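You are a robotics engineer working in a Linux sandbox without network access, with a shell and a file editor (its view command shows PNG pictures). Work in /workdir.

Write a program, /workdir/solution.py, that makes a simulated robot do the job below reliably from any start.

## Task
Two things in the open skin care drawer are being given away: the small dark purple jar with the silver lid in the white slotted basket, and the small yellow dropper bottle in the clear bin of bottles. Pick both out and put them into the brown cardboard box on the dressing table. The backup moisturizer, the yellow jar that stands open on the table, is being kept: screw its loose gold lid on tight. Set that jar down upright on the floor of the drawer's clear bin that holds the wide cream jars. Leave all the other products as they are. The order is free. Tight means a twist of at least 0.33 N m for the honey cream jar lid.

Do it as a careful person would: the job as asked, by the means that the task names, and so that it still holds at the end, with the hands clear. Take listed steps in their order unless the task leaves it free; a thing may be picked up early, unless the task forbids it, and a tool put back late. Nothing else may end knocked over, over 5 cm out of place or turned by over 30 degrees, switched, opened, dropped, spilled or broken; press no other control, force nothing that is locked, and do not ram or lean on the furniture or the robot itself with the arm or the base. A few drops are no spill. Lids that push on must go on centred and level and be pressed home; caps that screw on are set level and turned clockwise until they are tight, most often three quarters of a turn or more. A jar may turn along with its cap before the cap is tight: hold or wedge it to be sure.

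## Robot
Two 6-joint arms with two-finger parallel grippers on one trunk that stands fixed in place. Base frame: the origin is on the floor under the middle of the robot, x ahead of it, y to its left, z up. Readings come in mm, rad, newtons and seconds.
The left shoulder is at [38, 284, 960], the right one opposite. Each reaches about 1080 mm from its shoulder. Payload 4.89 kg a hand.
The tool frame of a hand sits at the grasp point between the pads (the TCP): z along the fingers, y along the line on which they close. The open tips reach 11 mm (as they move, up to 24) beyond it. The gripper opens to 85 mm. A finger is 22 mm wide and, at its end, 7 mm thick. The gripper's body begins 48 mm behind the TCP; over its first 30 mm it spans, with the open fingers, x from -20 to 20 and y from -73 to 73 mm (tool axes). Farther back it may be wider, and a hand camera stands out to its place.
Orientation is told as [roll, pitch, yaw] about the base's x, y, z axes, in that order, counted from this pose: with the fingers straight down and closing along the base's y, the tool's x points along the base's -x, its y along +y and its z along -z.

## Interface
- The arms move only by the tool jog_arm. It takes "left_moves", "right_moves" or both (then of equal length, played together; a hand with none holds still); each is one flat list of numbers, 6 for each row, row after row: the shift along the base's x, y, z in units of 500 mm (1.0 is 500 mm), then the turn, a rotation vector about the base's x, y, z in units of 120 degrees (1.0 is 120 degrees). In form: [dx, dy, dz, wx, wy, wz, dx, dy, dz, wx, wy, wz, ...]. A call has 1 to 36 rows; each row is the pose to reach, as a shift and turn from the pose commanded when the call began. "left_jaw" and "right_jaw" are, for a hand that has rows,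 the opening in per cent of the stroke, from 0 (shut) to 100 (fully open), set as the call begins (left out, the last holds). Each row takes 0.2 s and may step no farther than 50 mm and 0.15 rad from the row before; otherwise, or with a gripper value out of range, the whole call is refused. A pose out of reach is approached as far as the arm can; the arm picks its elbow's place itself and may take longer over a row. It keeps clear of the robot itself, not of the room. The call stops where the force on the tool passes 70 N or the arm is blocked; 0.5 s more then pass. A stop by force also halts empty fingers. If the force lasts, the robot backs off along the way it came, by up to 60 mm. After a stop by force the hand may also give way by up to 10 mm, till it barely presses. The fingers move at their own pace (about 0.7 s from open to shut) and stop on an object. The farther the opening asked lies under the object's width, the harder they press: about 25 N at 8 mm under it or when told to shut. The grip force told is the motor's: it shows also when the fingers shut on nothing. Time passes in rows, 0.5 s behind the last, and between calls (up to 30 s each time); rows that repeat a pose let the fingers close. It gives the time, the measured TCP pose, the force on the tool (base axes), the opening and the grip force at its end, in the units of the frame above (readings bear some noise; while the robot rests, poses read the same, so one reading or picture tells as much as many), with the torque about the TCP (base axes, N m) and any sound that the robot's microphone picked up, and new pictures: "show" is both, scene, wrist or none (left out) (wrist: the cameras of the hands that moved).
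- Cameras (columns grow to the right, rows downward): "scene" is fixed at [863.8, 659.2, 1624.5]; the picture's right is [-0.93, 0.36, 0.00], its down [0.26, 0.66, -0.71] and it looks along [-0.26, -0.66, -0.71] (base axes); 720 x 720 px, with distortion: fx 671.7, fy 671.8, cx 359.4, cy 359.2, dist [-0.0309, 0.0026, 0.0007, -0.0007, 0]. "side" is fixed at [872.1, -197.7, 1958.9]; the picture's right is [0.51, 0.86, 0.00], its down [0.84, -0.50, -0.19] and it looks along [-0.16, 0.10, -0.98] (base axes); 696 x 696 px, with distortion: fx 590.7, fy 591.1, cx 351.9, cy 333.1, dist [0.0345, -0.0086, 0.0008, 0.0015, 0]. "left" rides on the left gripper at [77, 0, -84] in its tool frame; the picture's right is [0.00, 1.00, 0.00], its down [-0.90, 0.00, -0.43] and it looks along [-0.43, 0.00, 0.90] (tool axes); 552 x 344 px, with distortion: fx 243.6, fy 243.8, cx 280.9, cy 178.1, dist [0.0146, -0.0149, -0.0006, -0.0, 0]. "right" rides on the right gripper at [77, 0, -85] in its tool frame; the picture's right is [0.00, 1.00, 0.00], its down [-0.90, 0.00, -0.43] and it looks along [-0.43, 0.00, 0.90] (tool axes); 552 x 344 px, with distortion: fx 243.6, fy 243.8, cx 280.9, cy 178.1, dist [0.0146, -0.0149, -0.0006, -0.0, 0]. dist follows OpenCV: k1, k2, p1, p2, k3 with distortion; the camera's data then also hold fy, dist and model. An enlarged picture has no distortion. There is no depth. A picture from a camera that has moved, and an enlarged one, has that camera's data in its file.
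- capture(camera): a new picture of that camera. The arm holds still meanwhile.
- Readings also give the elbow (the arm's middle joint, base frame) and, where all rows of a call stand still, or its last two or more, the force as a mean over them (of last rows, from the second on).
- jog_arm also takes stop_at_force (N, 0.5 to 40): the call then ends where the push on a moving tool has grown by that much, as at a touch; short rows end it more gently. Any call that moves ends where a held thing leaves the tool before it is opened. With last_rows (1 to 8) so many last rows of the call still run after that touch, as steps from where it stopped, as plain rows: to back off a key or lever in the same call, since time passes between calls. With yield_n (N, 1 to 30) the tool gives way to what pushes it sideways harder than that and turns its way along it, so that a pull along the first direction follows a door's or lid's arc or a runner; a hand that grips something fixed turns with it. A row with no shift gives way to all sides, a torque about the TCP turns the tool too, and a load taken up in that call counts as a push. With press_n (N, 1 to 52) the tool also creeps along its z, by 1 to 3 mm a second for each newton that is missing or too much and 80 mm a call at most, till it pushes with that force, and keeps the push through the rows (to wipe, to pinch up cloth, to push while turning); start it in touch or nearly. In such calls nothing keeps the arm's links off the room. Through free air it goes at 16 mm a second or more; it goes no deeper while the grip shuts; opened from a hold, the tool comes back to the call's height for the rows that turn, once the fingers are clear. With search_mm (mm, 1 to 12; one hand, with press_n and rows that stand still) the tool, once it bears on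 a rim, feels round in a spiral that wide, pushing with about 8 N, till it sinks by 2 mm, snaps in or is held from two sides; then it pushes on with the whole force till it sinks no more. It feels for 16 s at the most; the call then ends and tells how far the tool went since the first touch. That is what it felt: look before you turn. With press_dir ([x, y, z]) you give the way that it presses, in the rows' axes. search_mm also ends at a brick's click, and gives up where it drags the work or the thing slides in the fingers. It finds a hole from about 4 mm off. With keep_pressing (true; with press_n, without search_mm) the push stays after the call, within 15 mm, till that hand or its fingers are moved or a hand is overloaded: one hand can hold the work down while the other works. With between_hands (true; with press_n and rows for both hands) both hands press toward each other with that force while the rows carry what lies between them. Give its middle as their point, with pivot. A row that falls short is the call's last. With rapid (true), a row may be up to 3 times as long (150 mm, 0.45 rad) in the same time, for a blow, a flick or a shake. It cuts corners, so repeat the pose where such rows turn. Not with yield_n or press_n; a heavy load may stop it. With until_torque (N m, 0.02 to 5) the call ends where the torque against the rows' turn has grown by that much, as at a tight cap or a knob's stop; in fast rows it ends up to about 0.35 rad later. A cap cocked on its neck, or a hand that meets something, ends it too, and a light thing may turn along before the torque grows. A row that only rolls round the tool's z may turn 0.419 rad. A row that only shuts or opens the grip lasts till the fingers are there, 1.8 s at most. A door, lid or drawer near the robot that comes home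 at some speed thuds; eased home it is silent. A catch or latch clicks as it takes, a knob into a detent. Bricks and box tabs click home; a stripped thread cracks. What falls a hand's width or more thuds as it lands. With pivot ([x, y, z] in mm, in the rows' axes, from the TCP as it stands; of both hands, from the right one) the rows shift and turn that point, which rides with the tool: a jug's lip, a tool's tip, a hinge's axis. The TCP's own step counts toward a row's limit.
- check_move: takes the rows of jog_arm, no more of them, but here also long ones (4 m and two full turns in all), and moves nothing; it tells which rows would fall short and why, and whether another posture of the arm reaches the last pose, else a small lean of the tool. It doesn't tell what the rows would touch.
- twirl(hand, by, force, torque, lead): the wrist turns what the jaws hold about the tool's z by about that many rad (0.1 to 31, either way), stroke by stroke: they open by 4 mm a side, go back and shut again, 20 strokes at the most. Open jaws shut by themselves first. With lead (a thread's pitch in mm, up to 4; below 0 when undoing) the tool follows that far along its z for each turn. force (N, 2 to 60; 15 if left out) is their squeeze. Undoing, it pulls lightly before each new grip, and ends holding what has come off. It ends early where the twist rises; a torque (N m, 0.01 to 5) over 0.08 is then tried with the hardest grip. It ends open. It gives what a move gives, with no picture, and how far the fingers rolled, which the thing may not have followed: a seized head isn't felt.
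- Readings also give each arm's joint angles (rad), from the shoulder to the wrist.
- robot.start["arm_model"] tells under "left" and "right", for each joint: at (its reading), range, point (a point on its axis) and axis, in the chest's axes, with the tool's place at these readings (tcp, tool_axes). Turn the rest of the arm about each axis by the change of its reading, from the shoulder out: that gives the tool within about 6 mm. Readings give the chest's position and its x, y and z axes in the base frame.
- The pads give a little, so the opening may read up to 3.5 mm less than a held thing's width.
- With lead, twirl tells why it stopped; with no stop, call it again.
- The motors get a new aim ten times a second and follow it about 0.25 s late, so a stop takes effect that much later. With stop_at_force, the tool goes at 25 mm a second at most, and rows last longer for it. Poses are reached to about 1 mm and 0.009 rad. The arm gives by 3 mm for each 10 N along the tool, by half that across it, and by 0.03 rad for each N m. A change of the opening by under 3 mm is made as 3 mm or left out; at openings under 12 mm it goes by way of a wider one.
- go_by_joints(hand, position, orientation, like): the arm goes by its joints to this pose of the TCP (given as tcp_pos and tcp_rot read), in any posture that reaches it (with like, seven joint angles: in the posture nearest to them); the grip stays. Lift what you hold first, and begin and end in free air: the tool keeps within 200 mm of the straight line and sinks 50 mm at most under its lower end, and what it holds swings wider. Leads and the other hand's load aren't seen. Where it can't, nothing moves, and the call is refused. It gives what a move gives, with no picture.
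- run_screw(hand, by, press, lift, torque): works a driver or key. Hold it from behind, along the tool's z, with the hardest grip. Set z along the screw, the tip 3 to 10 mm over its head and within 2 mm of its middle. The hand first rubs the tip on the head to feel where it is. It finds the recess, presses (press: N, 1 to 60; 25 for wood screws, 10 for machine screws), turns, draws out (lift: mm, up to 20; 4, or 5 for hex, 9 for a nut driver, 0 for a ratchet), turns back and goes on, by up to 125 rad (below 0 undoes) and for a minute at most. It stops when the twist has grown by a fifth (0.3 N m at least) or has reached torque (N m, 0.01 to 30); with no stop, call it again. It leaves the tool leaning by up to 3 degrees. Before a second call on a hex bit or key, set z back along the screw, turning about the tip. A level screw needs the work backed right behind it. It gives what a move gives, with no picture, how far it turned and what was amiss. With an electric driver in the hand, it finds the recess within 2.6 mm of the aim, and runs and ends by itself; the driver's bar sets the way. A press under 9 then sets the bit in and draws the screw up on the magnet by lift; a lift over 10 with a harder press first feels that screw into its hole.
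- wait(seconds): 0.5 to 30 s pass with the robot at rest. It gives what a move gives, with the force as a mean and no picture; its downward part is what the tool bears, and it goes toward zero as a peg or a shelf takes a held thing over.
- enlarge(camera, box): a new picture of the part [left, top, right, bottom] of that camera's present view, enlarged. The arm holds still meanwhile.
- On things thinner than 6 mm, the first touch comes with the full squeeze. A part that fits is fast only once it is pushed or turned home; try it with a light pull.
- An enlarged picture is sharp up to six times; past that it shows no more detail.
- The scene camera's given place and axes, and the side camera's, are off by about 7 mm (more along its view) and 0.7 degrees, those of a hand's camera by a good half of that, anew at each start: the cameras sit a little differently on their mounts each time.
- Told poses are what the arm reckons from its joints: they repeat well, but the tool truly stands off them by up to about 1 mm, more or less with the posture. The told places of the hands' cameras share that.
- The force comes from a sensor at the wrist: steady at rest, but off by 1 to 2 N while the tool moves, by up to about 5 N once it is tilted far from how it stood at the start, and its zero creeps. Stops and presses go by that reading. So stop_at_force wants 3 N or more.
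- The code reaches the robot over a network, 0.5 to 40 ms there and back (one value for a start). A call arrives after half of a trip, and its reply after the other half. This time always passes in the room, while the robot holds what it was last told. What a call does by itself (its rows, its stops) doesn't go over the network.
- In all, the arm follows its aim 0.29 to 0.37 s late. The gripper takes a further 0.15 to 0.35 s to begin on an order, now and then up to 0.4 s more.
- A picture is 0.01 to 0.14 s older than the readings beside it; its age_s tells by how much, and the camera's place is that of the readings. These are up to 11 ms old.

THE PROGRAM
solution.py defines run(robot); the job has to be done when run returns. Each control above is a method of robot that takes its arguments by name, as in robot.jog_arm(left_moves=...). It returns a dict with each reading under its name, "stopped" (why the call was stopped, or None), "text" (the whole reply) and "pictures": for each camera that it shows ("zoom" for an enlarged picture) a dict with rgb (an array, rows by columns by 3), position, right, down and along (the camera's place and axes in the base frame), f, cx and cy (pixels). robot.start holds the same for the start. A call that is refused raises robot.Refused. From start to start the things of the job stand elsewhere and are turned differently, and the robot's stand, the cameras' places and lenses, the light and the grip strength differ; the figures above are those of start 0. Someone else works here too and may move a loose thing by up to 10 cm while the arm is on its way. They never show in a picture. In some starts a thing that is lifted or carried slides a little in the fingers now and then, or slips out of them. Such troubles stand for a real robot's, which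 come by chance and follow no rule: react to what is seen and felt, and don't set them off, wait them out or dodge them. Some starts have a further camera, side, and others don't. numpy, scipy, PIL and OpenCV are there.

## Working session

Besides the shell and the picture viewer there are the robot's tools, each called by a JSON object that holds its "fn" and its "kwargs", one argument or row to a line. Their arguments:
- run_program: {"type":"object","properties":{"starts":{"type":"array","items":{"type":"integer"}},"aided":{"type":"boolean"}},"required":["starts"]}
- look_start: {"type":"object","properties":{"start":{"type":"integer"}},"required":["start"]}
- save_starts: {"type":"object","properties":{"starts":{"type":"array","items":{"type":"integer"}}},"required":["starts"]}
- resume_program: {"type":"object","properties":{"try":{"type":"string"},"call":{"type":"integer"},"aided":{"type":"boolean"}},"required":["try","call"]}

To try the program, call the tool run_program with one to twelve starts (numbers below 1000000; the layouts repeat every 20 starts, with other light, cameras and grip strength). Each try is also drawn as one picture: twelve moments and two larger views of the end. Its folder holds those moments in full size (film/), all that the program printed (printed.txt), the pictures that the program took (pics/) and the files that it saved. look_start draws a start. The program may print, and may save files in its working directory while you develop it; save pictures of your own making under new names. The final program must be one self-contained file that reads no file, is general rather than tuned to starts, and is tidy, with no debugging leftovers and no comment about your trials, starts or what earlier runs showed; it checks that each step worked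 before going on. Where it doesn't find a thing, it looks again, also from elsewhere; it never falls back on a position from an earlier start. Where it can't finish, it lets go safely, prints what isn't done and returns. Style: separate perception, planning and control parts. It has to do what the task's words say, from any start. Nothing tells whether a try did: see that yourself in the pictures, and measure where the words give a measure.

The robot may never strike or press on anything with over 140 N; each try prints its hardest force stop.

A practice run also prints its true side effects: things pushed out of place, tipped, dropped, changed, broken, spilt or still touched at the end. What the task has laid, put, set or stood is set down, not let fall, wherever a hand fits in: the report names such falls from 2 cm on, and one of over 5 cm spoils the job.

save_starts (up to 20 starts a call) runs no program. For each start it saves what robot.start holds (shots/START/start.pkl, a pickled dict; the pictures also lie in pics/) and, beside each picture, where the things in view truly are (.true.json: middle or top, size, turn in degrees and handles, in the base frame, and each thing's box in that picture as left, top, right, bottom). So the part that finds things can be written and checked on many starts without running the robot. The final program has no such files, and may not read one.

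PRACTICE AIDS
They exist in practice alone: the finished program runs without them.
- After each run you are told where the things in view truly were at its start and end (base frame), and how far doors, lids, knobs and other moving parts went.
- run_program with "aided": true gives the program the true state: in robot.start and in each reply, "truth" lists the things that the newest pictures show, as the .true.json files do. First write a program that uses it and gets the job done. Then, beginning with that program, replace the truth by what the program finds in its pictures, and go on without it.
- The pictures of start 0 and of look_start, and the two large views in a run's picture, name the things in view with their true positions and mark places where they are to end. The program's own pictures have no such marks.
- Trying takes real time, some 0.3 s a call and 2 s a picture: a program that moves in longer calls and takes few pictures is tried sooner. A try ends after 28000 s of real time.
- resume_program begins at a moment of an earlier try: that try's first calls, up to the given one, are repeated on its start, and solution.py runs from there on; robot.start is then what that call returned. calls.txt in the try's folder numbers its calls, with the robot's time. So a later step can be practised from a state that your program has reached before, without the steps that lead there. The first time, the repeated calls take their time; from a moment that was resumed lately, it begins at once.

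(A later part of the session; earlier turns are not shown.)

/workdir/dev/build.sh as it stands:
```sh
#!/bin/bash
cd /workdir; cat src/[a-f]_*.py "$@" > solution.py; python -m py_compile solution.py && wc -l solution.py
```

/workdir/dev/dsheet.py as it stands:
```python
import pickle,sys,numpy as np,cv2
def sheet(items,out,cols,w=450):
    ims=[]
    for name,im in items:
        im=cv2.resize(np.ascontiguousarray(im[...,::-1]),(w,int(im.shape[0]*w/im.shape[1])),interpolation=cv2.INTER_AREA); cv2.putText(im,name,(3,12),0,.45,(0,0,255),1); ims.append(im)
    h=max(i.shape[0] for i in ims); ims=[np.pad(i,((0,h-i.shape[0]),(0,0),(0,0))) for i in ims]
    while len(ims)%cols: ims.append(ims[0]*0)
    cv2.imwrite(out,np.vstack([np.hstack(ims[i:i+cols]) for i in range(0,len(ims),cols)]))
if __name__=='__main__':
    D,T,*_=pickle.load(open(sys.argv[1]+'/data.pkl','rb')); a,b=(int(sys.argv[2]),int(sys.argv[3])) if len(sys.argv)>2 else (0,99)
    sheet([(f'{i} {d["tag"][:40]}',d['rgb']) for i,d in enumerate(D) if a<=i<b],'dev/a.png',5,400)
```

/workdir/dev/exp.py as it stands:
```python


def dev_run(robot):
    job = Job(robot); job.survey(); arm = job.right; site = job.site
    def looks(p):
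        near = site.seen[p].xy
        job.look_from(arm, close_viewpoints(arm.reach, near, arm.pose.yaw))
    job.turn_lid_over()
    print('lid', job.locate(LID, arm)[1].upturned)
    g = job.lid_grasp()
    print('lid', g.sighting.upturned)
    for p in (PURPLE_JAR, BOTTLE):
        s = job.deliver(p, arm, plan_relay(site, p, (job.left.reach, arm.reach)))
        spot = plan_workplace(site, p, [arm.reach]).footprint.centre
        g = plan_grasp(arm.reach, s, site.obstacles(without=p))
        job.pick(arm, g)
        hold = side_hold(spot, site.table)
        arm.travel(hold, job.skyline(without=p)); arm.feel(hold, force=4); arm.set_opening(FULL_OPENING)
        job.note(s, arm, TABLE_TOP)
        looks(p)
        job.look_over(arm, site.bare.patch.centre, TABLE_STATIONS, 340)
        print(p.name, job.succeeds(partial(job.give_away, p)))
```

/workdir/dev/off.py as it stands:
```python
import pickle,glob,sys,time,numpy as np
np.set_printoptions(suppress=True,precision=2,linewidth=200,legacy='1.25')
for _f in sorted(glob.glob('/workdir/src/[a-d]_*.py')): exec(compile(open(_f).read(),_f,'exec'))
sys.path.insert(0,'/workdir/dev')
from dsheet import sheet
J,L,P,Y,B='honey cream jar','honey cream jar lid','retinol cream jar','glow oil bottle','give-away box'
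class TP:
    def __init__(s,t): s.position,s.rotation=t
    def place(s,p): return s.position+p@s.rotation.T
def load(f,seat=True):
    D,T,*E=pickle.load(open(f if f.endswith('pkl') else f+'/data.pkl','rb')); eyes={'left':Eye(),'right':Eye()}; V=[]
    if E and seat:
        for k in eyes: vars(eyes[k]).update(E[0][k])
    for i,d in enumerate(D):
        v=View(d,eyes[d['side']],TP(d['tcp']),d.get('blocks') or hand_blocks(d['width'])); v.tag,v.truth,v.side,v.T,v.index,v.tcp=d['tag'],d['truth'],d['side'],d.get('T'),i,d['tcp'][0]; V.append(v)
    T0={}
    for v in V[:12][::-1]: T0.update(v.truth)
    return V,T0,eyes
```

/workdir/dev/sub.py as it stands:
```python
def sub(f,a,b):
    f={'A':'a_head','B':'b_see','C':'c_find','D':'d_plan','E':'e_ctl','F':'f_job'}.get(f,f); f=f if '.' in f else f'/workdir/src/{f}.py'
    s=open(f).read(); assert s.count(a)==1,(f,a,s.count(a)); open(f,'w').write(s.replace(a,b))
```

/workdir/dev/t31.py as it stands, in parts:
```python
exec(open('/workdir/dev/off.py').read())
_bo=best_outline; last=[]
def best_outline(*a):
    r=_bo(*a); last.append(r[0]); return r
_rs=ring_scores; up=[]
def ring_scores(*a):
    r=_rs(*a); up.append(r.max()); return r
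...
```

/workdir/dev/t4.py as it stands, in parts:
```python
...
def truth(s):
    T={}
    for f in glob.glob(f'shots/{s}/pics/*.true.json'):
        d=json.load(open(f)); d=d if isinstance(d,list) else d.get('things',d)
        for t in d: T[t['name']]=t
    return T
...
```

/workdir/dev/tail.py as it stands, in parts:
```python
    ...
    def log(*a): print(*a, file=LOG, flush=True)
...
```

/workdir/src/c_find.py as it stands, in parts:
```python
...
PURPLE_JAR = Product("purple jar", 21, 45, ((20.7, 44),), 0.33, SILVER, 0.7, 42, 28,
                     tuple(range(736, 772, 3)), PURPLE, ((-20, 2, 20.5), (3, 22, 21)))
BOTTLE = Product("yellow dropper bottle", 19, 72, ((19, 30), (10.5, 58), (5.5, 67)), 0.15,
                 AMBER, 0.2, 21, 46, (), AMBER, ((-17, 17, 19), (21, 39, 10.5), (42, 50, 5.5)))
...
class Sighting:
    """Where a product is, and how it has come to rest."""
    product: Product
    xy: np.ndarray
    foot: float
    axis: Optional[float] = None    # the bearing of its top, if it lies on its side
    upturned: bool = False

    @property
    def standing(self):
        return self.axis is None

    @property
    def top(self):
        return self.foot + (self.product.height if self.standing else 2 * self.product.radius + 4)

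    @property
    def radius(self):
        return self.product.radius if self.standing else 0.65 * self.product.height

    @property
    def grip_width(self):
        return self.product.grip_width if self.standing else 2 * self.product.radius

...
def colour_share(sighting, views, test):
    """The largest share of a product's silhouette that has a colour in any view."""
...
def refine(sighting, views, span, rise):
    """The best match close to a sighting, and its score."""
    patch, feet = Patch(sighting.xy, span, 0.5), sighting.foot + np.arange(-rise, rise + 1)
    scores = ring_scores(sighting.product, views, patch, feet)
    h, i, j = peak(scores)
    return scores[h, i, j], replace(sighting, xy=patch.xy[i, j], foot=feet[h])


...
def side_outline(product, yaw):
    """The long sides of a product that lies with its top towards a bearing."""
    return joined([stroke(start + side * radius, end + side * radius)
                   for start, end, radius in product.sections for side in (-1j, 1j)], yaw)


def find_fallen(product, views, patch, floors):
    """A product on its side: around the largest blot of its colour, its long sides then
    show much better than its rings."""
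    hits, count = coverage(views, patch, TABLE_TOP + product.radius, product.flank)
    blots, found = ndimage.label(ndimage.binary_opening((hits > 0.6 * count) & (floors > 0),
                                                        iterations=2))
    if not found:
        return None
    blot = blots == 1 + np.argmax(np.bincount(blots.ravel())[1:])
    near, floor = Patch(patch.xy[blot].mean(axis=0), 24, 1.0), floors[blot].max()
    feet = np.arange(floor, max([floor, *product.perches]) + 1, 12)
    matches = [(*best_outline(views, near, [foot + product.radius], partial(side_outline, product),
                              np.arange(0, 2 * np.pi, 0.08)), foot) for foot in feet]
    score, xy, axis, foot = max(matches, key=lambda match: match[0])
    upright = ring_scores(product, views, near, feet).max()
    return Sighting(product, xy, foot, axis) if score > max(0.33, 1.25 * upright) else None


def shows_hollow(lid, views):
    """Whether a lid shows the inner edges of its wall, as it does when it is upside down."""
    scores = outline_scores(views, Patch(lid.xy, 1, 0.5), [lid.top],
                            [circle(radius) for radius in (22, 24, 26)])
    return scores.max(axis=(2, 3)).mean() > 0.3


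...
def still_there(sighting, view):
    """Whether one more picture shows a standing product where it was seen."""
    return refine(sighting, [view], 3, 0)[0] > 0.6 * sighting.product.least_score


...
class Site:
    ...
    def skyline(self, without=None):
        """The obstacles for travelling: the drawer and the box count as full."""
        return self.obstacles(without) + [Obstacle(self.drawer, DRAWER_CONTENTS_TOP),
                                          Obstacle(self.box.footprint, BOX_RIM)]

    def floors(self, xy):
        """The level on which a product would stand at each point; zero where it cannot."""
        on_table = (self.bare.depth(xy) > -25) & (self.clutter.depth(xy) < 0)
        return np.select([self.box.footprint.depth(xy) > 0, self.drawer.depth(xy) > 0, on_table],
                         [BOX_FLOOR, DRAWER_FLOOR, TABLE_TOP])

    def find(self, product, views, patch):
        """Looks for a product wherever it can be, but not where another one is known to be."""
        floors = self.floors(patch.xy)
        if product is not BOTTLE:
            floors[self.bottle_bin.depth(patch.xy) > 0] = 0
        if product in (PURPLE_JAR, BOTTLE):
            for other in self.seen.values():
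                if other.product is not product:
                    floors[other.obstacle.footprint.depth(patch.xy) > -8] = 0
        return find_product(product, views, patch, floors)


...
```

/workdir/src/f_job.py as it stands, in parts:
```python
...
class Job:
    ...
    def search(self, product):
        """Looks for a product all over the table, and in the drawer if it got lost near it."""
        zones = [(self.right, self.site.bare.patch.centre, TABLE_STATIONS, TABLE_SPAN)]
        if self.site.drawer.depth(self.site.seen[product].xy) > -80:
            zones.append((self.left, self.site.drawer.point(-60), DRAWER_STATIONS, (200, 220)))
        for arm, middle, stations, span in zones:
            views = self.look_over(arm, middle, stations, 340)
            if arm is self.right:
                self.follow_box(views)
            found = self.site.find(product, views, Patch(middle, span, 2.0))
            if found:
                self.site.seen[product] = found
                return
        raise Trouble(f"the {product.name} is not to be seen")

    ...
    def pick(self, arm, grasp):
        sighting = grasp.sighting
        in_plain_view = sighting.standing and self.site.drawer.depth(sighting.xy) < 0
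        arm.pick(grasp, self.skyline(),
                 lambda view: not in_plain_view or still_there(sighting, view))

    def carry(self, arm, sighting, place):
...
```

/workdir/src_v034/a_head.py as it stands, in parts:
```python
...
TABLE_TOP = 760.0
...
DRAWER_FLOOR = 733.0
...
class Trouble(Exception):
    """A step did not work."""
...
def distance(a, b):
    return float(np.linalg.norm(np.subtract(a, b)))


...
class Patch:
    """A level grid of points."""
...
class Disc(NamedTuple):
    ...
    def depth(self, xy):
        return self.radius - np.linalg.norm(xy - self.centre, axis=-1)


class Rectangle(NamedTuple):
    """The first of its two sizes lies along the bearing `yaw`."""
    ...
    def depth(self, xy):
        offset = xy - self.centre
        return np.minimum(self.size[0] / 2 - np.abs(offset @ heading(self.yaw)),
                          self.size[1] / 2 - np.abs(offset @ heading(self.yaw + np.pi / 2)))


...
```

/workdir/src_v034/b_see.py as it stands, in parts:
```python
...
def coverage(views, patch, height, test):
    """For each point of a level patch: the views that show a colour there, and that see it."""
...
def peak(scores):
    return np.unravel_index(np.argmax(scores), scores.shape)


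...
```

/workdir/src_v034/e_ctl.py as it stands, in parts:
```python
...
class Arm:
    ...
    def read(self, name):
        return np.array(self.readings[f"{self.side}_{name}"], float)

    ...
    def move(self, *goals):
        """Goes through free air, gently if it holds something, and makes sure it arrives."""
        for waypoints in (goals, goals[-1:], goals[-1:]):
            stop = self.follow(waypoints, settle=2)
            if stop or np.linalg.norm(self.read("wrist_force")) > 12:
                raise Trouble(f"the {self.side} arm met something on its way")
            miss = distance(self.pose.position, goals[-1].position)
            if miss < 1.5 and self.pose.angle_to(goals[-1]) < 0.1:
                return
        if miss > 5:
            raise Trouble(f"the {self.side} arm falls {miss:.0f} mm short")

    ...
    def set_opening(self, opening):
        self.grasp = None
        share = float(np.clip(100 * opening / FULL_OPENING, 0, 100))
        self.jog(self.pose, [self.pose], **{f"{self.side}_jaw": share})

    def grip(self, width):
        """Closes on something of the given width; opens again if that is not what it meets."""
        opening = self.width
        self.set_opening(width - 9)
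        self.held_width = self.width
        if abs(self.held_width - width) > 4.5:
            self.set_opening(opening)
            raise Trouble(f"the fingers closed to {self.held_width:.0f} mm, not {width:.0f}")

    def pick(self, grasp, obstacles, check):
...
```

View /workdir/dev/a.png

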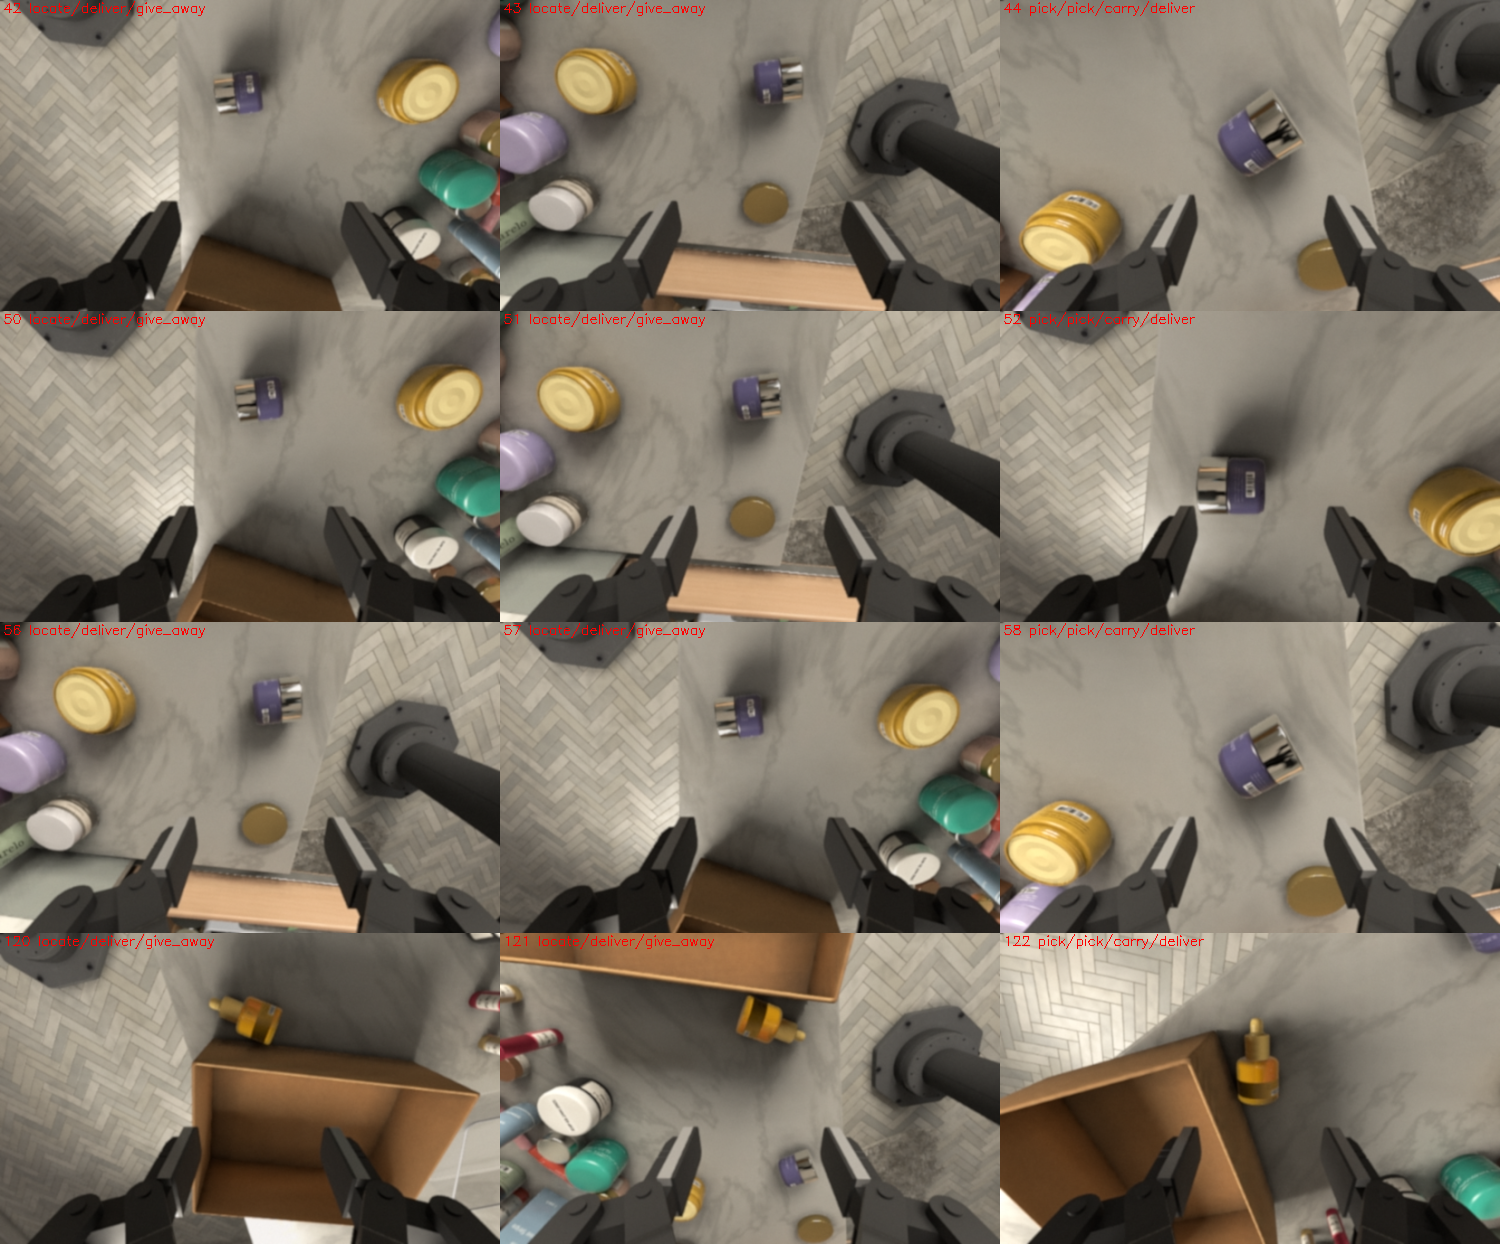

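```bash
cd /workdir; cat > /tmp/e.py <<'E'
exec(open('dev/sub.py').read())
sub('C','((-20, 2, 20.5), (3, 22, 21)))','((-11, 11, 20.5), (12, 31, 21)))')
sub('C','''    near, floor = Patch(patch.xy[blot].mean(axis=0), 24, 1.0), floors[blot].max()
''','''    middle, floor = patch.xy[blot].mean(axis=0), floors[blot].max()
    near = Patch(middle, 0.15 * product.height, 1.0)
''')
sub('C','''    upright = ring_scores(product, views, near, feet).max()
''','''    upright = ring_scores(product, views, Patch(middle, 24, 1.0), feet).max()
''')
E
python /tmp/e.py; sed -i 's/(np.degrees(r.axis)-t\[.yaw.\]+90+90)%180-90/(np.degrees(r.axis)-t["yaw"]+90+180)%360-180/' dev/t31.py; python dev/t31.py runs/027_start107 runs/032_start142 'runs/03[345]_*'
cat > dev/t36.py <<'E'
exec(open('/workdir/dev/off.py').read())
res={}
for f in sorted(sum((glob.glob(a) for a in sys.argv[1:]),[])):
    try: V,T,e=load(f)
    except Exception: continue
    if P not in T or Y not in T: continue
    for v in V:
        if not v.tag.startswith('pick') or v.tcp[1]<100: continue
        for name,p in ((P,PURPLE_JAR),(Y,BOTTLE)):
            t=v.truth.get(name) or (v.T or {}).get(name)
            p0=T[name]['centre'][:2]
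            if distance(v.tcp[:2],p0)>25: continue
            there=t and distance(t['centre'][:2],v.tcp[:2])<8
            s=Sighting(p,v.tcp[:2],t['foot_top_z'][0] if there else 733.)
            res.setdefault((name,bool(there)),[]).append((colour_share(s,[v],p.flank),refine(s,[v],3,0)[0]))
np.set_printoptions(precision=3)
for k,r in res.items(): r=np.array(r); print(k,len(r),np.percentile(r,[0,5,25,50,100],axis=0).T)
E
python dev/t36.py 'runs/02[5-9]_*' 'runs/03*'
```

```text
027_start107 g:0.35/0.53 g:0.28/0.59 g*:0.53/0.23 ([1. 3.] -175) g*:0.53/0.21 ([-1.  6.] -175) g*:0.66/0.16 ([-1. -6.] -178)
032_start142 g:0.37/0.53 g:0.38/0.53 g:0.34/0.61 g*:0.58/0.23 ([-0.  6.] 179) g*:0.58/0.23 ([-0.  6.] 179) g*:0.58/0.23 ([0. 6.] 179) g*:0.58/0.22 ([1. 5.] 179)
033_start18 r*:0.52/0.26 ([9. 2.] -173) r*:0.52/0.26 ([10.  3.] -173) r*:0.46/0.29 ([9. 2.] -173) r*:0.45/0.30 ([9. 2.] -173) r*:0.45/0.29 ([8. 2.] -173) r*:0.43/0.30 ([9. 2.] -173) r*:0.45/0.29 ([9. 2.] -173) r*:0.43/0.29 ([9. 2.] -173) g:0.37/0.58 g:0.36/0.56 g:0.30/0.57 g*:0.56/0.22 ([ 5. -1.] -2) g*:0.56/0.22 ([ 7. -1.] -2) g*:0.58/0.18 ([ 5. -1.] -2) g*:0.56/0.19 ([ 6. -1.] -2) g*:0.64/0.18 ([ 4. -2.] -1)
033_start5 r:0.33/0.21 r*:0.44/0.24 ([9. 1.] -5) r*:0.47/0.24 ([8. 1.] -5) r*:0.46/0.24 ([7. 1.] -5) g:0.38/0.54 g:0.46/0.57 g*:0.66/0.22 ([4. 2.] 1) g*:0.67/0.21 ([4. 2.] 1) g*:0.67/0.16 ([3. 1.] 1) g*:0.62/0.17 ([ 3. -1.] -2) g*:0.65/0.16 ([4. 0.] -2) g*:0.74/0.18 ([ 0. -5.] 0)
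034_start11 r*:0.40/0.26 ([12.  5.] 3) r*:0.41/0.27 ([10.  4.] 3) r*:0.39/0.29 ([10.  4.] 3) g:0.42/0.56 g:0.40/0.54 r*:0.43/0.27 ([11.  4.] 2) r*:0.42/0.26 ([10.  4.] 2) g*:0.41/0.22 ([1. 3.] 177) g*:0.41/0.24 ([3. 7.] 173) g*:0.42/0.21 ([3. 7.] 173) g*:0.40/0.23 ([3. 7.] 173) g*:0.40/0.25 ([2. 7.] 173) g*:0.42/0.22 ([3. 7.] 173)
034_start18 r*:0.51/0.27 ([10.  2.] -174) r*:0.52/0.26 ([9. 2.] -174) r*:0.47/0.30 ([9. 2.] -174) r*:0.46/0.30 ([ 9. -3.] -173) g:0.36/0.57 g:0.32/0.57 g*:0.56/0.20 ([5. 1.] 2) g*:0.56/0.19 ([6. 1.] 2) g*:0.56/0.20 ([6. 1.] 2)
034_start7 r:0.26/0.27 r*:0.41/0.25 ([9. 3.] -2) r*:0.43/0.25 ([9. 2.] -2) r*:0.50/0.30 ([4. 7.] -5) g:0.39/0.54 g:0.49/0.52 g*:0.62/0.22 ([3. 0.] -1) g*:0.62/0.22 ([4. 0.] -1) g*:0.59/0.18 ([4. 0.] -1) r*:0.50/0.40 g*:0.60/0.15 ([-1. -4.] -166)
035_start11 r*:0.45/0.27 ([11.  5.] 1) r*:0.44/0.29 ([11.  4.] 1) r*:0.43/0.31 ([10.  4.] 1) r*:0.49/0.30 ([8. 5.] -3) g:0.41/0.56 g:0.41/0.55 g*:0.58/0.22 ([5. 2.] 1) g*:0.56/0.23 ([5. 2.] 1) g*:0.51/0.20 ([6. 3.] 1) g*:0.59/0.21 ([5. 1.] -1) g*:0.57/0.14 ([3. 4.] -0)
035_start3 r*:0.42/0.28 ([17.  4.] -93) r*:0.44/0.29 ([17.  3.] -93) r*:0.41/0.24 ([10.  3.] -5) r*:0.37/0.28 ([8. 3.] -1) r*:0.44/0.27 ([8. 3.] -6) r*:0.45/0.25 ([11.  3.] -10) r*:0.43/0.28 ([17.  4.] -98) r*:0.38/0.29 ([8. 3.] -2) r*:0.44/0.26 ([6. 2.] -5) r*:0.44/0.26 ([8. 2.] -9) r*:0.45/0.28 ([16.  5.] -97) r*:0.41/0.33 r*:0.39/0.30 ([8. 3.] -5) r*:0.43/0.28 ([16.  4.] -97) r*:0.37/0.28 ([8. 3.] -1) g:0.40/0.53 g:0.47/0.54 g*:0.45/0.25 ([ 8. -0.] -4) g*:0.44/0.24 ([ 7. -0.] -4) g*:0.48/0.20 ([0. 3.] -8) g*:0.59/0.18 ([ 4. -2.] 163) g*:0.59/0.21 ([ 4. -2.] 163) g*:0.54/0.16 ([ 3. -2.] 163) g*:0.55/0.18 ([ 4. -1.] 165) g*:0.50/0.18 ([ 4. -0.] 166) g*:0.55/0.20 ([ 3. -1.] 163) g*:0.56/0.18 ([ 4. -1.] 163)
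('retinol cream jar', True) 56 [[0.    0.    0.    0.001 0.004]
 [0.455 0.505 0.532 0.559 0.661]]
('glow oil bottle', True) 65 [[0.058 0.072 0.093 0.115 0.503]
 [0.203 0.211 0.225 0.246 0.417]]
('retinol cream jar', False) 7 [[0.    0.    0.    0.    0.   ]
 [0.152 0.172 0.224 0.244 0.447]]
```

```bash
cd /workdir; cat > /tmp/e.py <<'E'
exec(open('dev/sub.py').read())
sub('C','''    middle, floor = patch.xy[blot].mean(axis=0), floors[blot].max()
    near = Patch(middle, 0.15 * product.height, 1.0)
''','''    depths = ndimage.distance_transform_edt(ndimage.binary_fill_holes(blot))[blot]
    middle = np.average(patch.xy[blot], axis=0, weights=depths ** 2)
    near, floor = Patch(middle, 4, 1.0), floors[blot].max()
''')
E
python /tmp/e.py; python dev/t31.py runs/027_start107 runs/032_start142 'runs/03[345]_*'; for p in "purple jar" "yellow dropper bottle" "open jar" "closed jar" "gold lid"; do echo "$p: " $(cat runs/0[23]*/log.txt | grep "still_there" | grep "$p" | awk '{print $NF substr($(NF-2),1,1)}' | sort -n | head -34) ; done
```

```text
027_start107 g:0.34/0.53 g:0.28/0.59 g*:0.52/0.23 ([0. 3.] -175) g*:0.53/0.22 ([-1.  5.] -175) g*:0.65/0.16 ([-2. -4.] -178)
032_start142 g:0.37/0.54 g:0.39/0.53 g:0.30/0.61 g*:0.59/0.23 ([0. 5.] 179) g*:0.58/0.23 ([0. 5.] 179) g*:0.59/0.22 ([1. 5.] 179) g*:0.59/0.22 ([0. 4.] 179)
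033_start18 r*:0.52/0.26 ([10.  2.] -173) r*:0.52/0.27 ([9. 2.] -173) r*:0.45/0.29 ([9. 2.] -173) r*:0.45/0.30 ([9. 2.] -173) r*:0.44/0.30 ([10.  2.] -173) r*:0.44/0.30 ([10.  2.] -173) r*:0.45/0.29 ([10.  2.] -173) r*:0.43/0.29 ([10.  2.] -173) g:0.37/0.57 g:0.36/0.56 g:0.30/0.57 g*:0.56/0.22 ([ 6. -1.] -2) g*:0.56/0.22 ([ 6. -1.] -2) g*:0.58/0.18 ([ 6. -1.] -2) g*:0.55/0.20 ([ 5. -0.] -2) g*:0.48/0.18 ([-2. -1.] -1)
033_start5 r:0.32/0.22 r*:0.38/0.24 ([ 8. -0.] -10) r*:0.41/0.24 ([ 7. -1.] -10) r*:0.40/0.21 ([ 8. -1.] -10) g:0.38/0.53 g:0.40/0.56 g*:0.68/0.22 ([4. 1.] 1) g*:0.68/0.20 ([4. 1.] 1) g*:0.65/0.16 ([3. 1.] 1) g*:0.60/0.17 ([4. 1.] 3) g*:0.64/0.16 ([4. 0.] -2) g*:0.59/0.18 ([-2.  0.] 0)
034_start11 r*:0.27/0.26 r*:0.26/0.26 r*:0.35/0.30 g:0.42/0.55 g:0.32/0.54 r*:0.27/0.26 r*:0.25/0.25 g*:0.42/0.21 ([1. 2.] 177) g*:0.41/0.27 ([2. 7.] 173) g*:0.42/0.27 ([3. 7.] 173) g*:0.41/0.27 ([3. 7.] 173) g*:0.40/0.27 ([2. 7.] 173) g*:0.42/0.25 ([2. 7.] 173)
034_start18 r*:0.52/0.27 ([9. 2.] -174) r*:0.52/0.26 ([8. 2.] -174) r*:0.46/0.30 ([11.  2.] -174) r*:0.48/0.29 ([ 9. -2.] -173) g:0.36/0.55 g:0.32/0.57 g*:0.55/0.20 ([4. 0.] 2) g*:0.55/0.20 ([5. 0.] 2) g*:0.56/0.20 ([5. 0.] 2)
034_start7 r:0.22/0.28 r*:0.25/0.22 r*:0.26/0.24 r*:0.47/0.30 ([6. 8.] 167) g:0.38/0.52 g:0.49/0.53 g*:0.62/0.22 ([3. 0.] -1) g*:0.61/0.22 ([4. 0.] -1) g*:0.60/0.18 ([3. 0.] -1) r*:0.50/0.40 g*:0.60/0.15 ([-1. -4.] -166)
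035_start11 r*:0.25/0.27 r*:0.31/0.28 r*:0.27/0.30 r*:0.49/0.31 ([7. 4.] -3) g:0.40/0.55 g:0.40/0.54 g*:0.42/0.23 ([6. 3.] 1) g*:0.53/0.23 ([5. 2.] 1) g*:0.46/0.20 ([6. 3.] 1) g*:0.35/0.21 ([3. 3.] 4) g*:0.56/0.14 ([3. 4.] -0)
035_start3 r*:0.30/0.25 r*:0.32/0.24 r*:0.27/0.24 r*:0.28/0.27 r*:0.30/0.25 r*:0.29/0.25 r*:0.32/0.25 r*:0.29/0.27 r*:0.34/0.26 ([4. 0.] -9) r*:0.30/0.26 r*:0.31/0.25 r*:0.37/0.33 r*:0.25/0.31 r*:0.30/0.25 r*:0.27/0.28 g:0.40/0.53 g:0.46/0.54 g*:0.45/0.25 ([8. 0.] -4) g*:0.44/0.24 ([8. 0.] -4) g*:0.48/0.20 ([0. 3.] -8) g*:0.52/0.18 ([ 1. -0.] 163) g*:0.55/0.21 ([ 2. -1.] 163) g*:0.51/0.16 ([ 2. -1.] 163) g*:0.48/0.18 ([1. 0.] 165) g*:0.42/0.18 ([1. 0.] 166) g*:0.50/0.19 ([ 1. -1.] 163) g*:0.50/0.19 ([ 1. -1.] 163)
purple jar:  -0.07F -0.06F -0.06F -0.05F -0.03F 0.11F 0.35T 0.40T 0.40T 0.42T 0.42T 0.42T 0.42T 0.44T 0.44T 0.45T 0.46T 0.47T 0.47T 0.48T 0.49T 0.49T 0.49T 0.49T 0.49T 0.49T 0.49T 0.50T 0.50T 0.51T 0.51T 0.51T 0.52T 0.52T
yellow dropper bottle:  0.02F 0.04F 0.05F 0.11T 0.11T 0.11T 0.12T 0.35T 0.35T 0.35T 0.36T 0.36T 0.36T 0.37T 0.37T 0.37T 0.38T 0.38T 0.38T 0.38T 0.38T 0.39T 0.39T 0.39T 0.39T 0.39T 0.39T 0.40T 0.41T 0.41T 0.41T 0.41T 0.42T 0.42T
open jar:  -0.02F 0.01F 0.01F 0.02F 0.03F 0.03F 0.04F 0.07F 0.08F 0.09F 0.10F 0.11F 0.11F 0.11F 0.12F 0.12F 0.12F 0.12F 0.12F 0.12F 0.13F 0.13F 0.13F 0.13F 0.13F 0.13F 0.13F 0.13F 0.13F 0.14F 0.14F 0.14F 0.14F 0.14F
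closed jar:  0.27T 0.29T 0.32T 0.35T 0.35T 0.36T 0.36T 0.41T 0.41T 0.42T 0.42T 0.43T 0.43T 0.43T 0.43T 0.43T 0.44T 0.44T 0.44T 0.44T 0.44T 0.44T 0.44T 0.45T 0.45T 0.45T 0.45T 0.45T 0.45T 0.45T 0.45T 0.45T 0.45T 0.45T
gold lid:  0.29T 0.31T 0.31T 0.34T 0.34T 0.35T 0.35T 0.35T 0.35T 0.36T 0.36T 0.36T 0.37T 0.38T 0.38T 0.39T 0.39T 0.40T 0.40T 0.41T 0.41T 0.41T 0.41T 0.42T 0.42T 0.42T 0.42T 0.42T 0.43T 0.44T 0.44T 0.44T 0.44T 0.45T
```

```bash
cd /workdir; python - <<'E'
s=open('src/c_find.py').read()
a=s.index('def find_fallen'); b=s.index('def shows_hollow')
s=s[:a]+'''def find_fallen(product, views, patch, floors):
    """A product on its side. Its body then covers the largest blot of its colour, and its long
    sides show much better than its rings."""
    hits, count = coverage(views, patch, TABLE_TOP + product.radius, product.flank)
    blots, found = ndimage.label(ndimage.binary_opening((hits > 0.6 * count) & (floors > 0),
                                                        iterations=2))
    if not found:
        return None
    blot = blots == 1 + np.argmax(np.bincount(blots.ravel())[1:])
    middle, floor = patch.xy[blot].mean(axis=0), floors[blot].max()
    near, yaws = Patch(middle, 12, 1.0), np.arange(0, 2 * np.pi, 0.08)
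    feet = np.arange(floor, max([floor, *product.perches]) + 1, 12)
    scores = outline_scores(views, near, feet + product.radius,
                            [side_outline(product, yaw) for yaw in yaws])
    start, end, radius = product.sections[0]
    bodies = (Rectangle(near.xy[:, :, None], (end - start + 6, 2 * radius), yaw) for yaw in yaws)
    covered = np.array([np.mean(body.depth(patch.xy[blot]) > 0, axis=-1) for body in bodies])
    h, k, i, j = peak(scores + covered / 2)
    upright = ring_scores(product, views, Patch(middle, 24, 1.0), feet).max()
    lies = scores[h, k, i, j] > max(0.33, 1.2 * upright)
    return Sighting(product, near.xy[i, j], feet[h], yaws[k]) if lies else None


'''+s[b:]
open('src/c_find.py','w').write(s)
s=open('dev/t31.py').read()
s=s.replace('''_bo=best_outline; last=[]
def best_outline(*a):
    r=_bo(*a); last.append(r[0]); return r''','''_bo=outline_scores; last=[]
def outline_scores(*a):
    r=_bo(*a)
    if r.shape[1]>50: last.append(r.max())
    return r''')
open('dev/t31.py','w').write(s)
E
time python dev/t31.py runs/027_start107 runs/032_start142 'runs/03[345]_*'; for p in "open jar" ; do echo "$p: " $(cat runs/0[23]*/log.txt | grep "still_there" | grep "$p" | awk '{print $NF substr($(NF-2),1,1)}' | sort -n | sed -n 30,70p) ; done
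```

```text
027_start107 g:0.35/0.53 g:0.28/0.59 g*:0.53/0.23 ([1. 3.] -175) g*:0.53/0.21 ([-1.  4.] -175) g*:0.66/0.16 ([-1. -6.] -178)
032_start142 g:0.37/0.53 g:0.38/0.53 g:0.34/0.61 g*:0.58/0.23 ([-0.  6.] 179) g*:0.58/0.23 ([-0.  6.] 179) g*:0.58/0.23 ([1. 5.] 179) g*:0.58/0.22 ([1. 5.] 179)
033_start18 r*:0.52/0.26 ([9. 2.] -173) r*:0.52/0.26 ([10.  3.] -173) r*:0.46/0.29 ([9. 2.] -173) r*:0.45/0.30 ([9. 2.] -173) r*:0.45/0.29 ([8. 2.] -173) r*:0.43/0.30 ([9. 2.] -173) r*:0.45/0.29 ([9. 2.] -173) r*:0.43/0.29 ([9. 2.] -173) g:0.37/0.58 g:0.36/0.56 g:0.30/0.57 g*:0.56/0.22 ([ 5. -1.] -2) g*:0.56/0.22 ([ 7. -1.] -2) g*:0.58/0.18 ([ 5. -1.] -2) g*:0.56/0.19 ([ 6. -1.] -2) g*:0.64/0.18 ([ 5. -2.] -1)
033_start5 r:0.33/0.21 r*:0.44/0.24 ([9. 1.] -5) r*:0.47/0.24 ([8. 1.] -5) r*:0.46/0.24 ([8. 1.] -5) g:0.38/0.54 g:0.46/0.57 g*:0.66/0.22 ([4. 2.] 1) g*:0.67/0.21 ([4. 2.] 1) g*:0.67/0.16 ([3. 1.] 1) g*:0.62/0.17 ([ 3. -1.] -2) g*:0.65/0.16 ([4. 0.] -2) g*:0.74/0.18 ([ 0. -5.] 0)
034_start11 r*:0.40/0.26 ([12.  5.] 3) r*:0.42/0.27 ([13.  5.] 3) r*:0.39/0.29 ([10.  4.] 3) g:0.42/0.56 g:0.40/0.54 r*:0.43/0.27 ([11.  4.] 2) r*:0.43/0.26 ([13.  5.] 2) g*:0.41/0.22 ([1. 3.] 177) g*:0.41/0.24 ([3. 7.] 173) g*:0.42/0.21 ([3. 7.] 173) g*:0.40/0.23 ([2. 7.] 173) g*:0.40/0.25 ([2. 7.] 173) g*:0.42/0.22 ([3. 7.] 173)
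034_start18 r*:0.51/0.27 ([10.  2.] -174) r*:0.52/0.26 ([9. 2.] -174) r*:0.47/0.30 ([9. 2.] -174) r*:0.46/0.30 ([ 9. -3.] -173) g:0.36/0.57 g:0.32/0.57 g*:0.56/0.20 ([5. 1.] 2) g*:0.56/0.19 ([5. 1.] 2) g*:0.56/0.20 ([5. 1.] 2)
034_start7 r:0.27/0.27 r*:0.41/0.25 ([9. 3.] -2) r*:0.43/0.25 ([9. 2.] -2) r*:0.50/0.30 ([4. 7.] -5) g:0.39/0.54 g:0.49/0.52 g*:0.62/0.22 ([3. 0.] -1) g*:0.62/0.22 ([4. 0.] -1) g*:0.59/0.18 ([3. 0.] -1) r*:0.50/0.40 ([ 7. 14.] -1) g*:0.60/0.15 ([-1. -4.] -166)
035_start11 r*:0.45/0.27 ([11.  5.] 1) r*:0.44/0.29 ([11.  4.] 1) r*:0.43/0.31 ([8. 3.] 1) r*:0.49/0.30 ([8. 5.] -3) g:0.41/0.56 g:0.41/0.55 g*:0.58/0.22 ([5. 2.] 1) g*:0.56/0.23 ([5. 2.] 1) g*:0.51/0.20 ([5. 2.] 1) g*:0.59/0.21 ([5. 1.] -1) g*:0.57/0.14 ([3. 4.] -0)
035_start3 r*:0.49/0.28 ([10.  4.] -1) r*:0.48/0.29 ([18. -1.] -93) r*:0.42/0.24 ([10.  3.] -5) r*:0.37/0.28 ([8. 3.] -1) r*:0.44/0.27 ([8. 3.] -6) r*:0.45/0.25 ([10.  3.] -10) r*:0.46/0.28 ([10.  3.] -6) r*:0.38/0.29 ([8. 3.] -2) r*:0.44/0.26 ([7. 2.] -5) r*:0.44/0.26 ([8. 2.] -9) r*:0.48/0.28 ([8. 3.] -5) r*:0.41/0.33 ([7. 3.] -5) r*:0.39/0.30 ([8. 3.] -5) r*:0.46/0.28 ([9. 3.] -5) r*:0.37/0.28 ([8. 3.] -1) g:0.40/0.53 g:0.47/0.54 g*:0.45/0.25 ([ 7. -0.] -4) g*:0.44/0.24 ([ 7. -0.] -4) g*:0.48/0.20 ([1. 3.] -8) g*:0.59/0.18 ([ 3. -1.] 163) g*:0.59/0.21 ([ 4. -2.] 163) g*:0.54/0.16 ([ 3. -2.] 163) g*:0.55/0.18 ([ 4. -1.] 165) g*:0.50/0.18 ([ 4. -0.] 166) g*:0.55/0.20 ([ 3. -1.] 163) g*:0.56/0.18 ([ 4. -1.] 163)
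open jar:  0.14F 0.14F 0.14F 0.14F 0.14F 0.14F 0.14F 0.14F 0.14F 0.14F 0.14F 0.15F 0.15F 0.49T 0.53T 0.53T 0.54T 0.54T 0.54T 0.56T 0.57T 0.57T 0.57T 0.57T 0.57T 0.57T 0.57T 0.58T 0.58T 0.58T 0.58T 0.58T 0.58T 0.58T 0.59T 0.59T 0.59T 0.59T 0.60T 0.60T 0.60T
real	0m40.215s
user	0m38.939s
sys	0m1.006s
```

```bash
cd /workdir; cat > /tmp/e.py <<'E'
exec(open('dev/sub.py').read())
sub('C','peak(scores + covered / 2)','peak(scores + covered)')
sub('C','''    """Whether one more picture shows a standing product where it was seen."""
    return refine(sighting, [view], 3, 0)[0] > 0.6 * sighting.product.least_score
''','''    """Whether one more picture shows a standing product where it was seen."""
    return refine(sighting, [view], 3, 0)[0] > 0.8 * sighting.product.least_score
''')
sub('C','''        if product is not BOTTLE:
            floors[self.bottle_bin.depth(patch.xy) > 0] = 0
''','''        if not self.near_drawer(product):
            floors[floors == DRAWER_FLOOR] = 0
        if product is not BOTTLE:
            floors[self.bottle_bin.depth(patch.xy) > 0] = 0
''')
sub('C','''    def find(self, product, views, patch):
''','''    def near_drawer(self, product):
        """Whether a product can have got into the drawer since it was last seen or held."""
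        return self.drawer.depth(self.seen[product].xy) > -80

    def find(self, product, views, patch):
''')
sub('F','if self.site.drawer.depth(self.site.seen[product].xy) > -80:','if self.site.near_drawer(product):')
sub('F','''        in_plain_view = sighting.standing and self.site.drawer.depth(sighting.xy) < 0
        arm.pick(grasp, self.skyline(),
                 lambda view: not in_plain_view or still_there(sighting, view))
''','''        arm.pick(grasp, self.skyline(),
                 lambda view: not sighting.standing or still_there(sighting, view))
''')
E
python /tmp/e.py; python dev/t31.py runs/034_start11 runs/035_start3 runs/032_start142; dev/build.sh dev/tail.py dev/exp.py; sed -n '/^198 /,/^206 /p' runs/035_start3/log.txt | cut -c1-330
```

```text
032_start142 g:0.37/0.53 g:0.38/0.53 g:0.34/0.61 g*:0.58/0.23 ([-0.  5.] 179) g*:0.58/0.23 ([-0.  5.] 179) g*:0.58/0.23 ([1. 5.] 179) g*:0.58/0.22 ([1. 5.] 179)
034_start11 r*:0.40/0.26 ([12.  5.] 3) r*:0.42/0.27 ([11.  4.] 3) r*:0.39/0.29 ([10.  2.] -1) g:0.42/0.56 g:0.40/0.54 r*:0.43/0.27 ([11.  4.] 2) r*:0.43/0.26 ([13.  3.] -2) g*:0.41/0.22 ([1. 3.] 177) g*:0.41/0.24 ([3. 7.] 173) g*:0.42/0.21 ([2. 7.] 173) g*:0.40/0.23 ([2. 7.] 173) g*:0.40/0.25 ([1. 4.] 177) g*:0.42/0.22 ([3. 7.] 173)
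035_start3 r*:0.49/0.28 ([10.  4.] -1) r*:0.48/0.29 ([11.  2.] -5) r*:0.42/0.24 ([11.  3.] -5) r*:0.37/0.28 ([7. 2.] -1) r*:0.44/0.27 ([8. 3.] -6) r*:0.45/0.25 ([8. 2.] -10) r*:0.46/0.28 ([10.  3.] -6) r*:0.38/0.29 ([8. 3.] -2) r*:0.44/0.26 ([7. 2.] -5) r*:0.44/0.26 ([8. 2.] -9) r*:0.48/0.28 ([9. 3.] -5) r*:0.41/0.33 ([8. 3.] -5) r*:0.39/0.30 ([8. 3.] -5) r*:0.46/0.28 ([9. 3.] -5) r*:0.37/0.28 ([8. 3.] -1) g:0.40/0.53 g:0.47/0.54 g*:0.45/0.25 ([ 7. -0.] -4) g*:0.44/0.24 ([ 6. -0.] -4) g*:0.48/0.20 ([1. 3.] -8) g*:0.59/0.18 ([ 3. -1.] 163) g*:0.59/0.21 ([ 4. -2.] 163) g*:0.54/0.16 ([ 3. -2.] 163) g*:0.55/0.18 ([ 4. -1.] 165) g*:0.50/0.18 ([ 4. -0.] 166) g*:0.55/0.20 ([ 3. -1.] 163) g*:0.56/0.18 ([ 4. -1.] 163)
1612 solution.py
198 501.2 right 29 {} [641.3 183.5 936.1] [ 2.16  0.   -0.01] miss 0.7 w 70.0 g 0.0 F [ 0.  -0.4  0.4] T [ 0.06 -0.01  0.01]
199   PIC 76 locate/deliver/give_away
    find_standing 0.4s purple jar pics [75, 76] [657.6 142.4] foot 733.0 axis None err [-35.4 348.4] dz -24 tilt 89
    find_fallen 0.0s purple jar None
    plan_grasp 0.8s [657.6  142.4  784.42] yaw 1.94 lean -0.15 opening 70.0
    plan_setting 0.5s [ 750.72 -539.88  815.42] yaw 1.27
200 505.4 right 9 {} [657.7 142.6 869.8] [ 1.94 -0.15  0.01] miss 0.2 w 70.0 g 0.1 F [ 0.3  0.3 -0.4] T [-0.05  0.04  0.02]
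201   PIC 77 pick/pick/carry/deliver
202 509.5 right 3 {'stop_at_force': 6.0} [658.  142.8 786.7] [ 1.94 -0.15 -0.01] miss 2.4 w 70.4 g 1.4 F [ 0.  -0.6  5.4] T [ 0.05 -0.19  0.01]
203 515.1 right 1 {'right_jaw': 38.82} [667.1 146.9 793.5] [ 1.94 -0.15 -0.04] miss 12.1 w 38.8 g 16.4 F [25.9 15.9  8.7] T [ 0.23 -0.62  0.15]
205 524.4 right 1 {'right_jaw': 82.35} [ 741.  -545.2  911.6] [ 1.28 -0.15  0.04] miss 0.4 w 70.0 g 0.0 F [ 0.1  0.5 -0.5] T [-0.09  0.04  0.02]
205 524.4 right 36 {} [ 741.  -545.2  911.6] [ 1.28 -0.15  0.04] miss 14.8 w 70.0 g 0.0 F [ 0.1  0.5 -0.5] T [-0.09  0.04  0.02]
TROUBLE the purple jar slipped out of the fingers 
206 530.5 right 27 {} [ 743.8 -580.8 1076.6] [-1.5  -0.25 -0.  ] miss 0.9 w 70.0 g 0.1 F [ 0.   0.3 -0.2] T [-0.01 -0.03 -0.02]
```

```bash
cd /workdir; python - <<'E'
import re,glob,numpy as np
out=[]
for f in glob.glob('runs/0[23]*/log.txt'):
    L=open(f).read().split('\n')
    for i,l in enumerate(L):
        m=re.search(r"_jaw': ([\d.]+)\} .* w ([\d.]+) g ([\d.]+) F \[([^\]]*)\]",l)
        if m and float(m[3])>10:
            pick=any('pick/pick' in x for x in L[max(0,i-3):i])
            out.append((round(np.linalg.norm(np.array(m[4].split(),float)),1),pick,f[5:-8],l.split()[0],m[2]))
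for p in (True,False):
    o=sorted(x for x in out if x[1]==p); print(p,len(o),o[-8:])
E
```

```text
True 468 [(np.float64(3.5), True, '035_start11', '209', '36.8'), (np.float64(3.6), True, '031_start127', '35', '61.6'), (np.float64(3.6), True, '033_start5', '69', '62.1'), (np.float64(3.9), True, '035_start3', '48', '61.6'), (np.float64(4.0), True, '031_start129', '52', '61.2'), (np.float64(4.3), True, '031_start122', '35', '61.6'), (np.float64(4.5), True, '029_start117', '136', '41.6'), (np.float64(31.6), True, '035_start3', '203', '38.8')]
False 159 [(np.float64(5.7), False, '032_start135', '71', '62.1'), (np.float64(6.3), False, '029_start114', '70', '61.1'), (np.float64(6.4), False, '032_start142', '104', '61.2'), (np.float64(7.3), False, '027_start113', '78', '61.4'), (np.float64(7.4), False, '022_start34', '77', '62.0'), (np.float64(7.4), False, '029_start105', '71', '61.6'), (np.float64(8.0), False, '032_start143', '79', '61.1'), (np.float64(8.4), False, '031_start122', '71', '61.6')]
```

```bash
cd /workdir; cat > /tmp/e.py <<'E'
exec(open('dev/sub.py').read())
sub('E','''    @property
    def stride(self):
''','''    @property
    def strained(self):
        """Whether the wrist bears more than any product weighs."""
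        return np.linalg.norm(self.read("wrist_force")) > 15

    @property
    def stride(self):
''')
sub('E','if stop or np.linalg.norm(self.read("wrist_force")) > 12:','if stop or self.strained:')
sub('E','''        if abs(self.held_width - width) > 4.5:
            self.set_opening(opening)
            raise Trouble(f"the fingers closed to {self.held_width:.0f} mm, not {width:.0f}")
''','''        if abs(self.held_width - width) > 4.5 or self.strained:
            self.set_opening(opening)
            raise Trouble(f"the fingers did not close freely on something {width:.0f} mm wide")
''')
E
python /tmp/e.py; dev/build.sh dev/tail.py; rm -rf src_v034; cp -r src src_v036
```

```text
1595 solution.py
```

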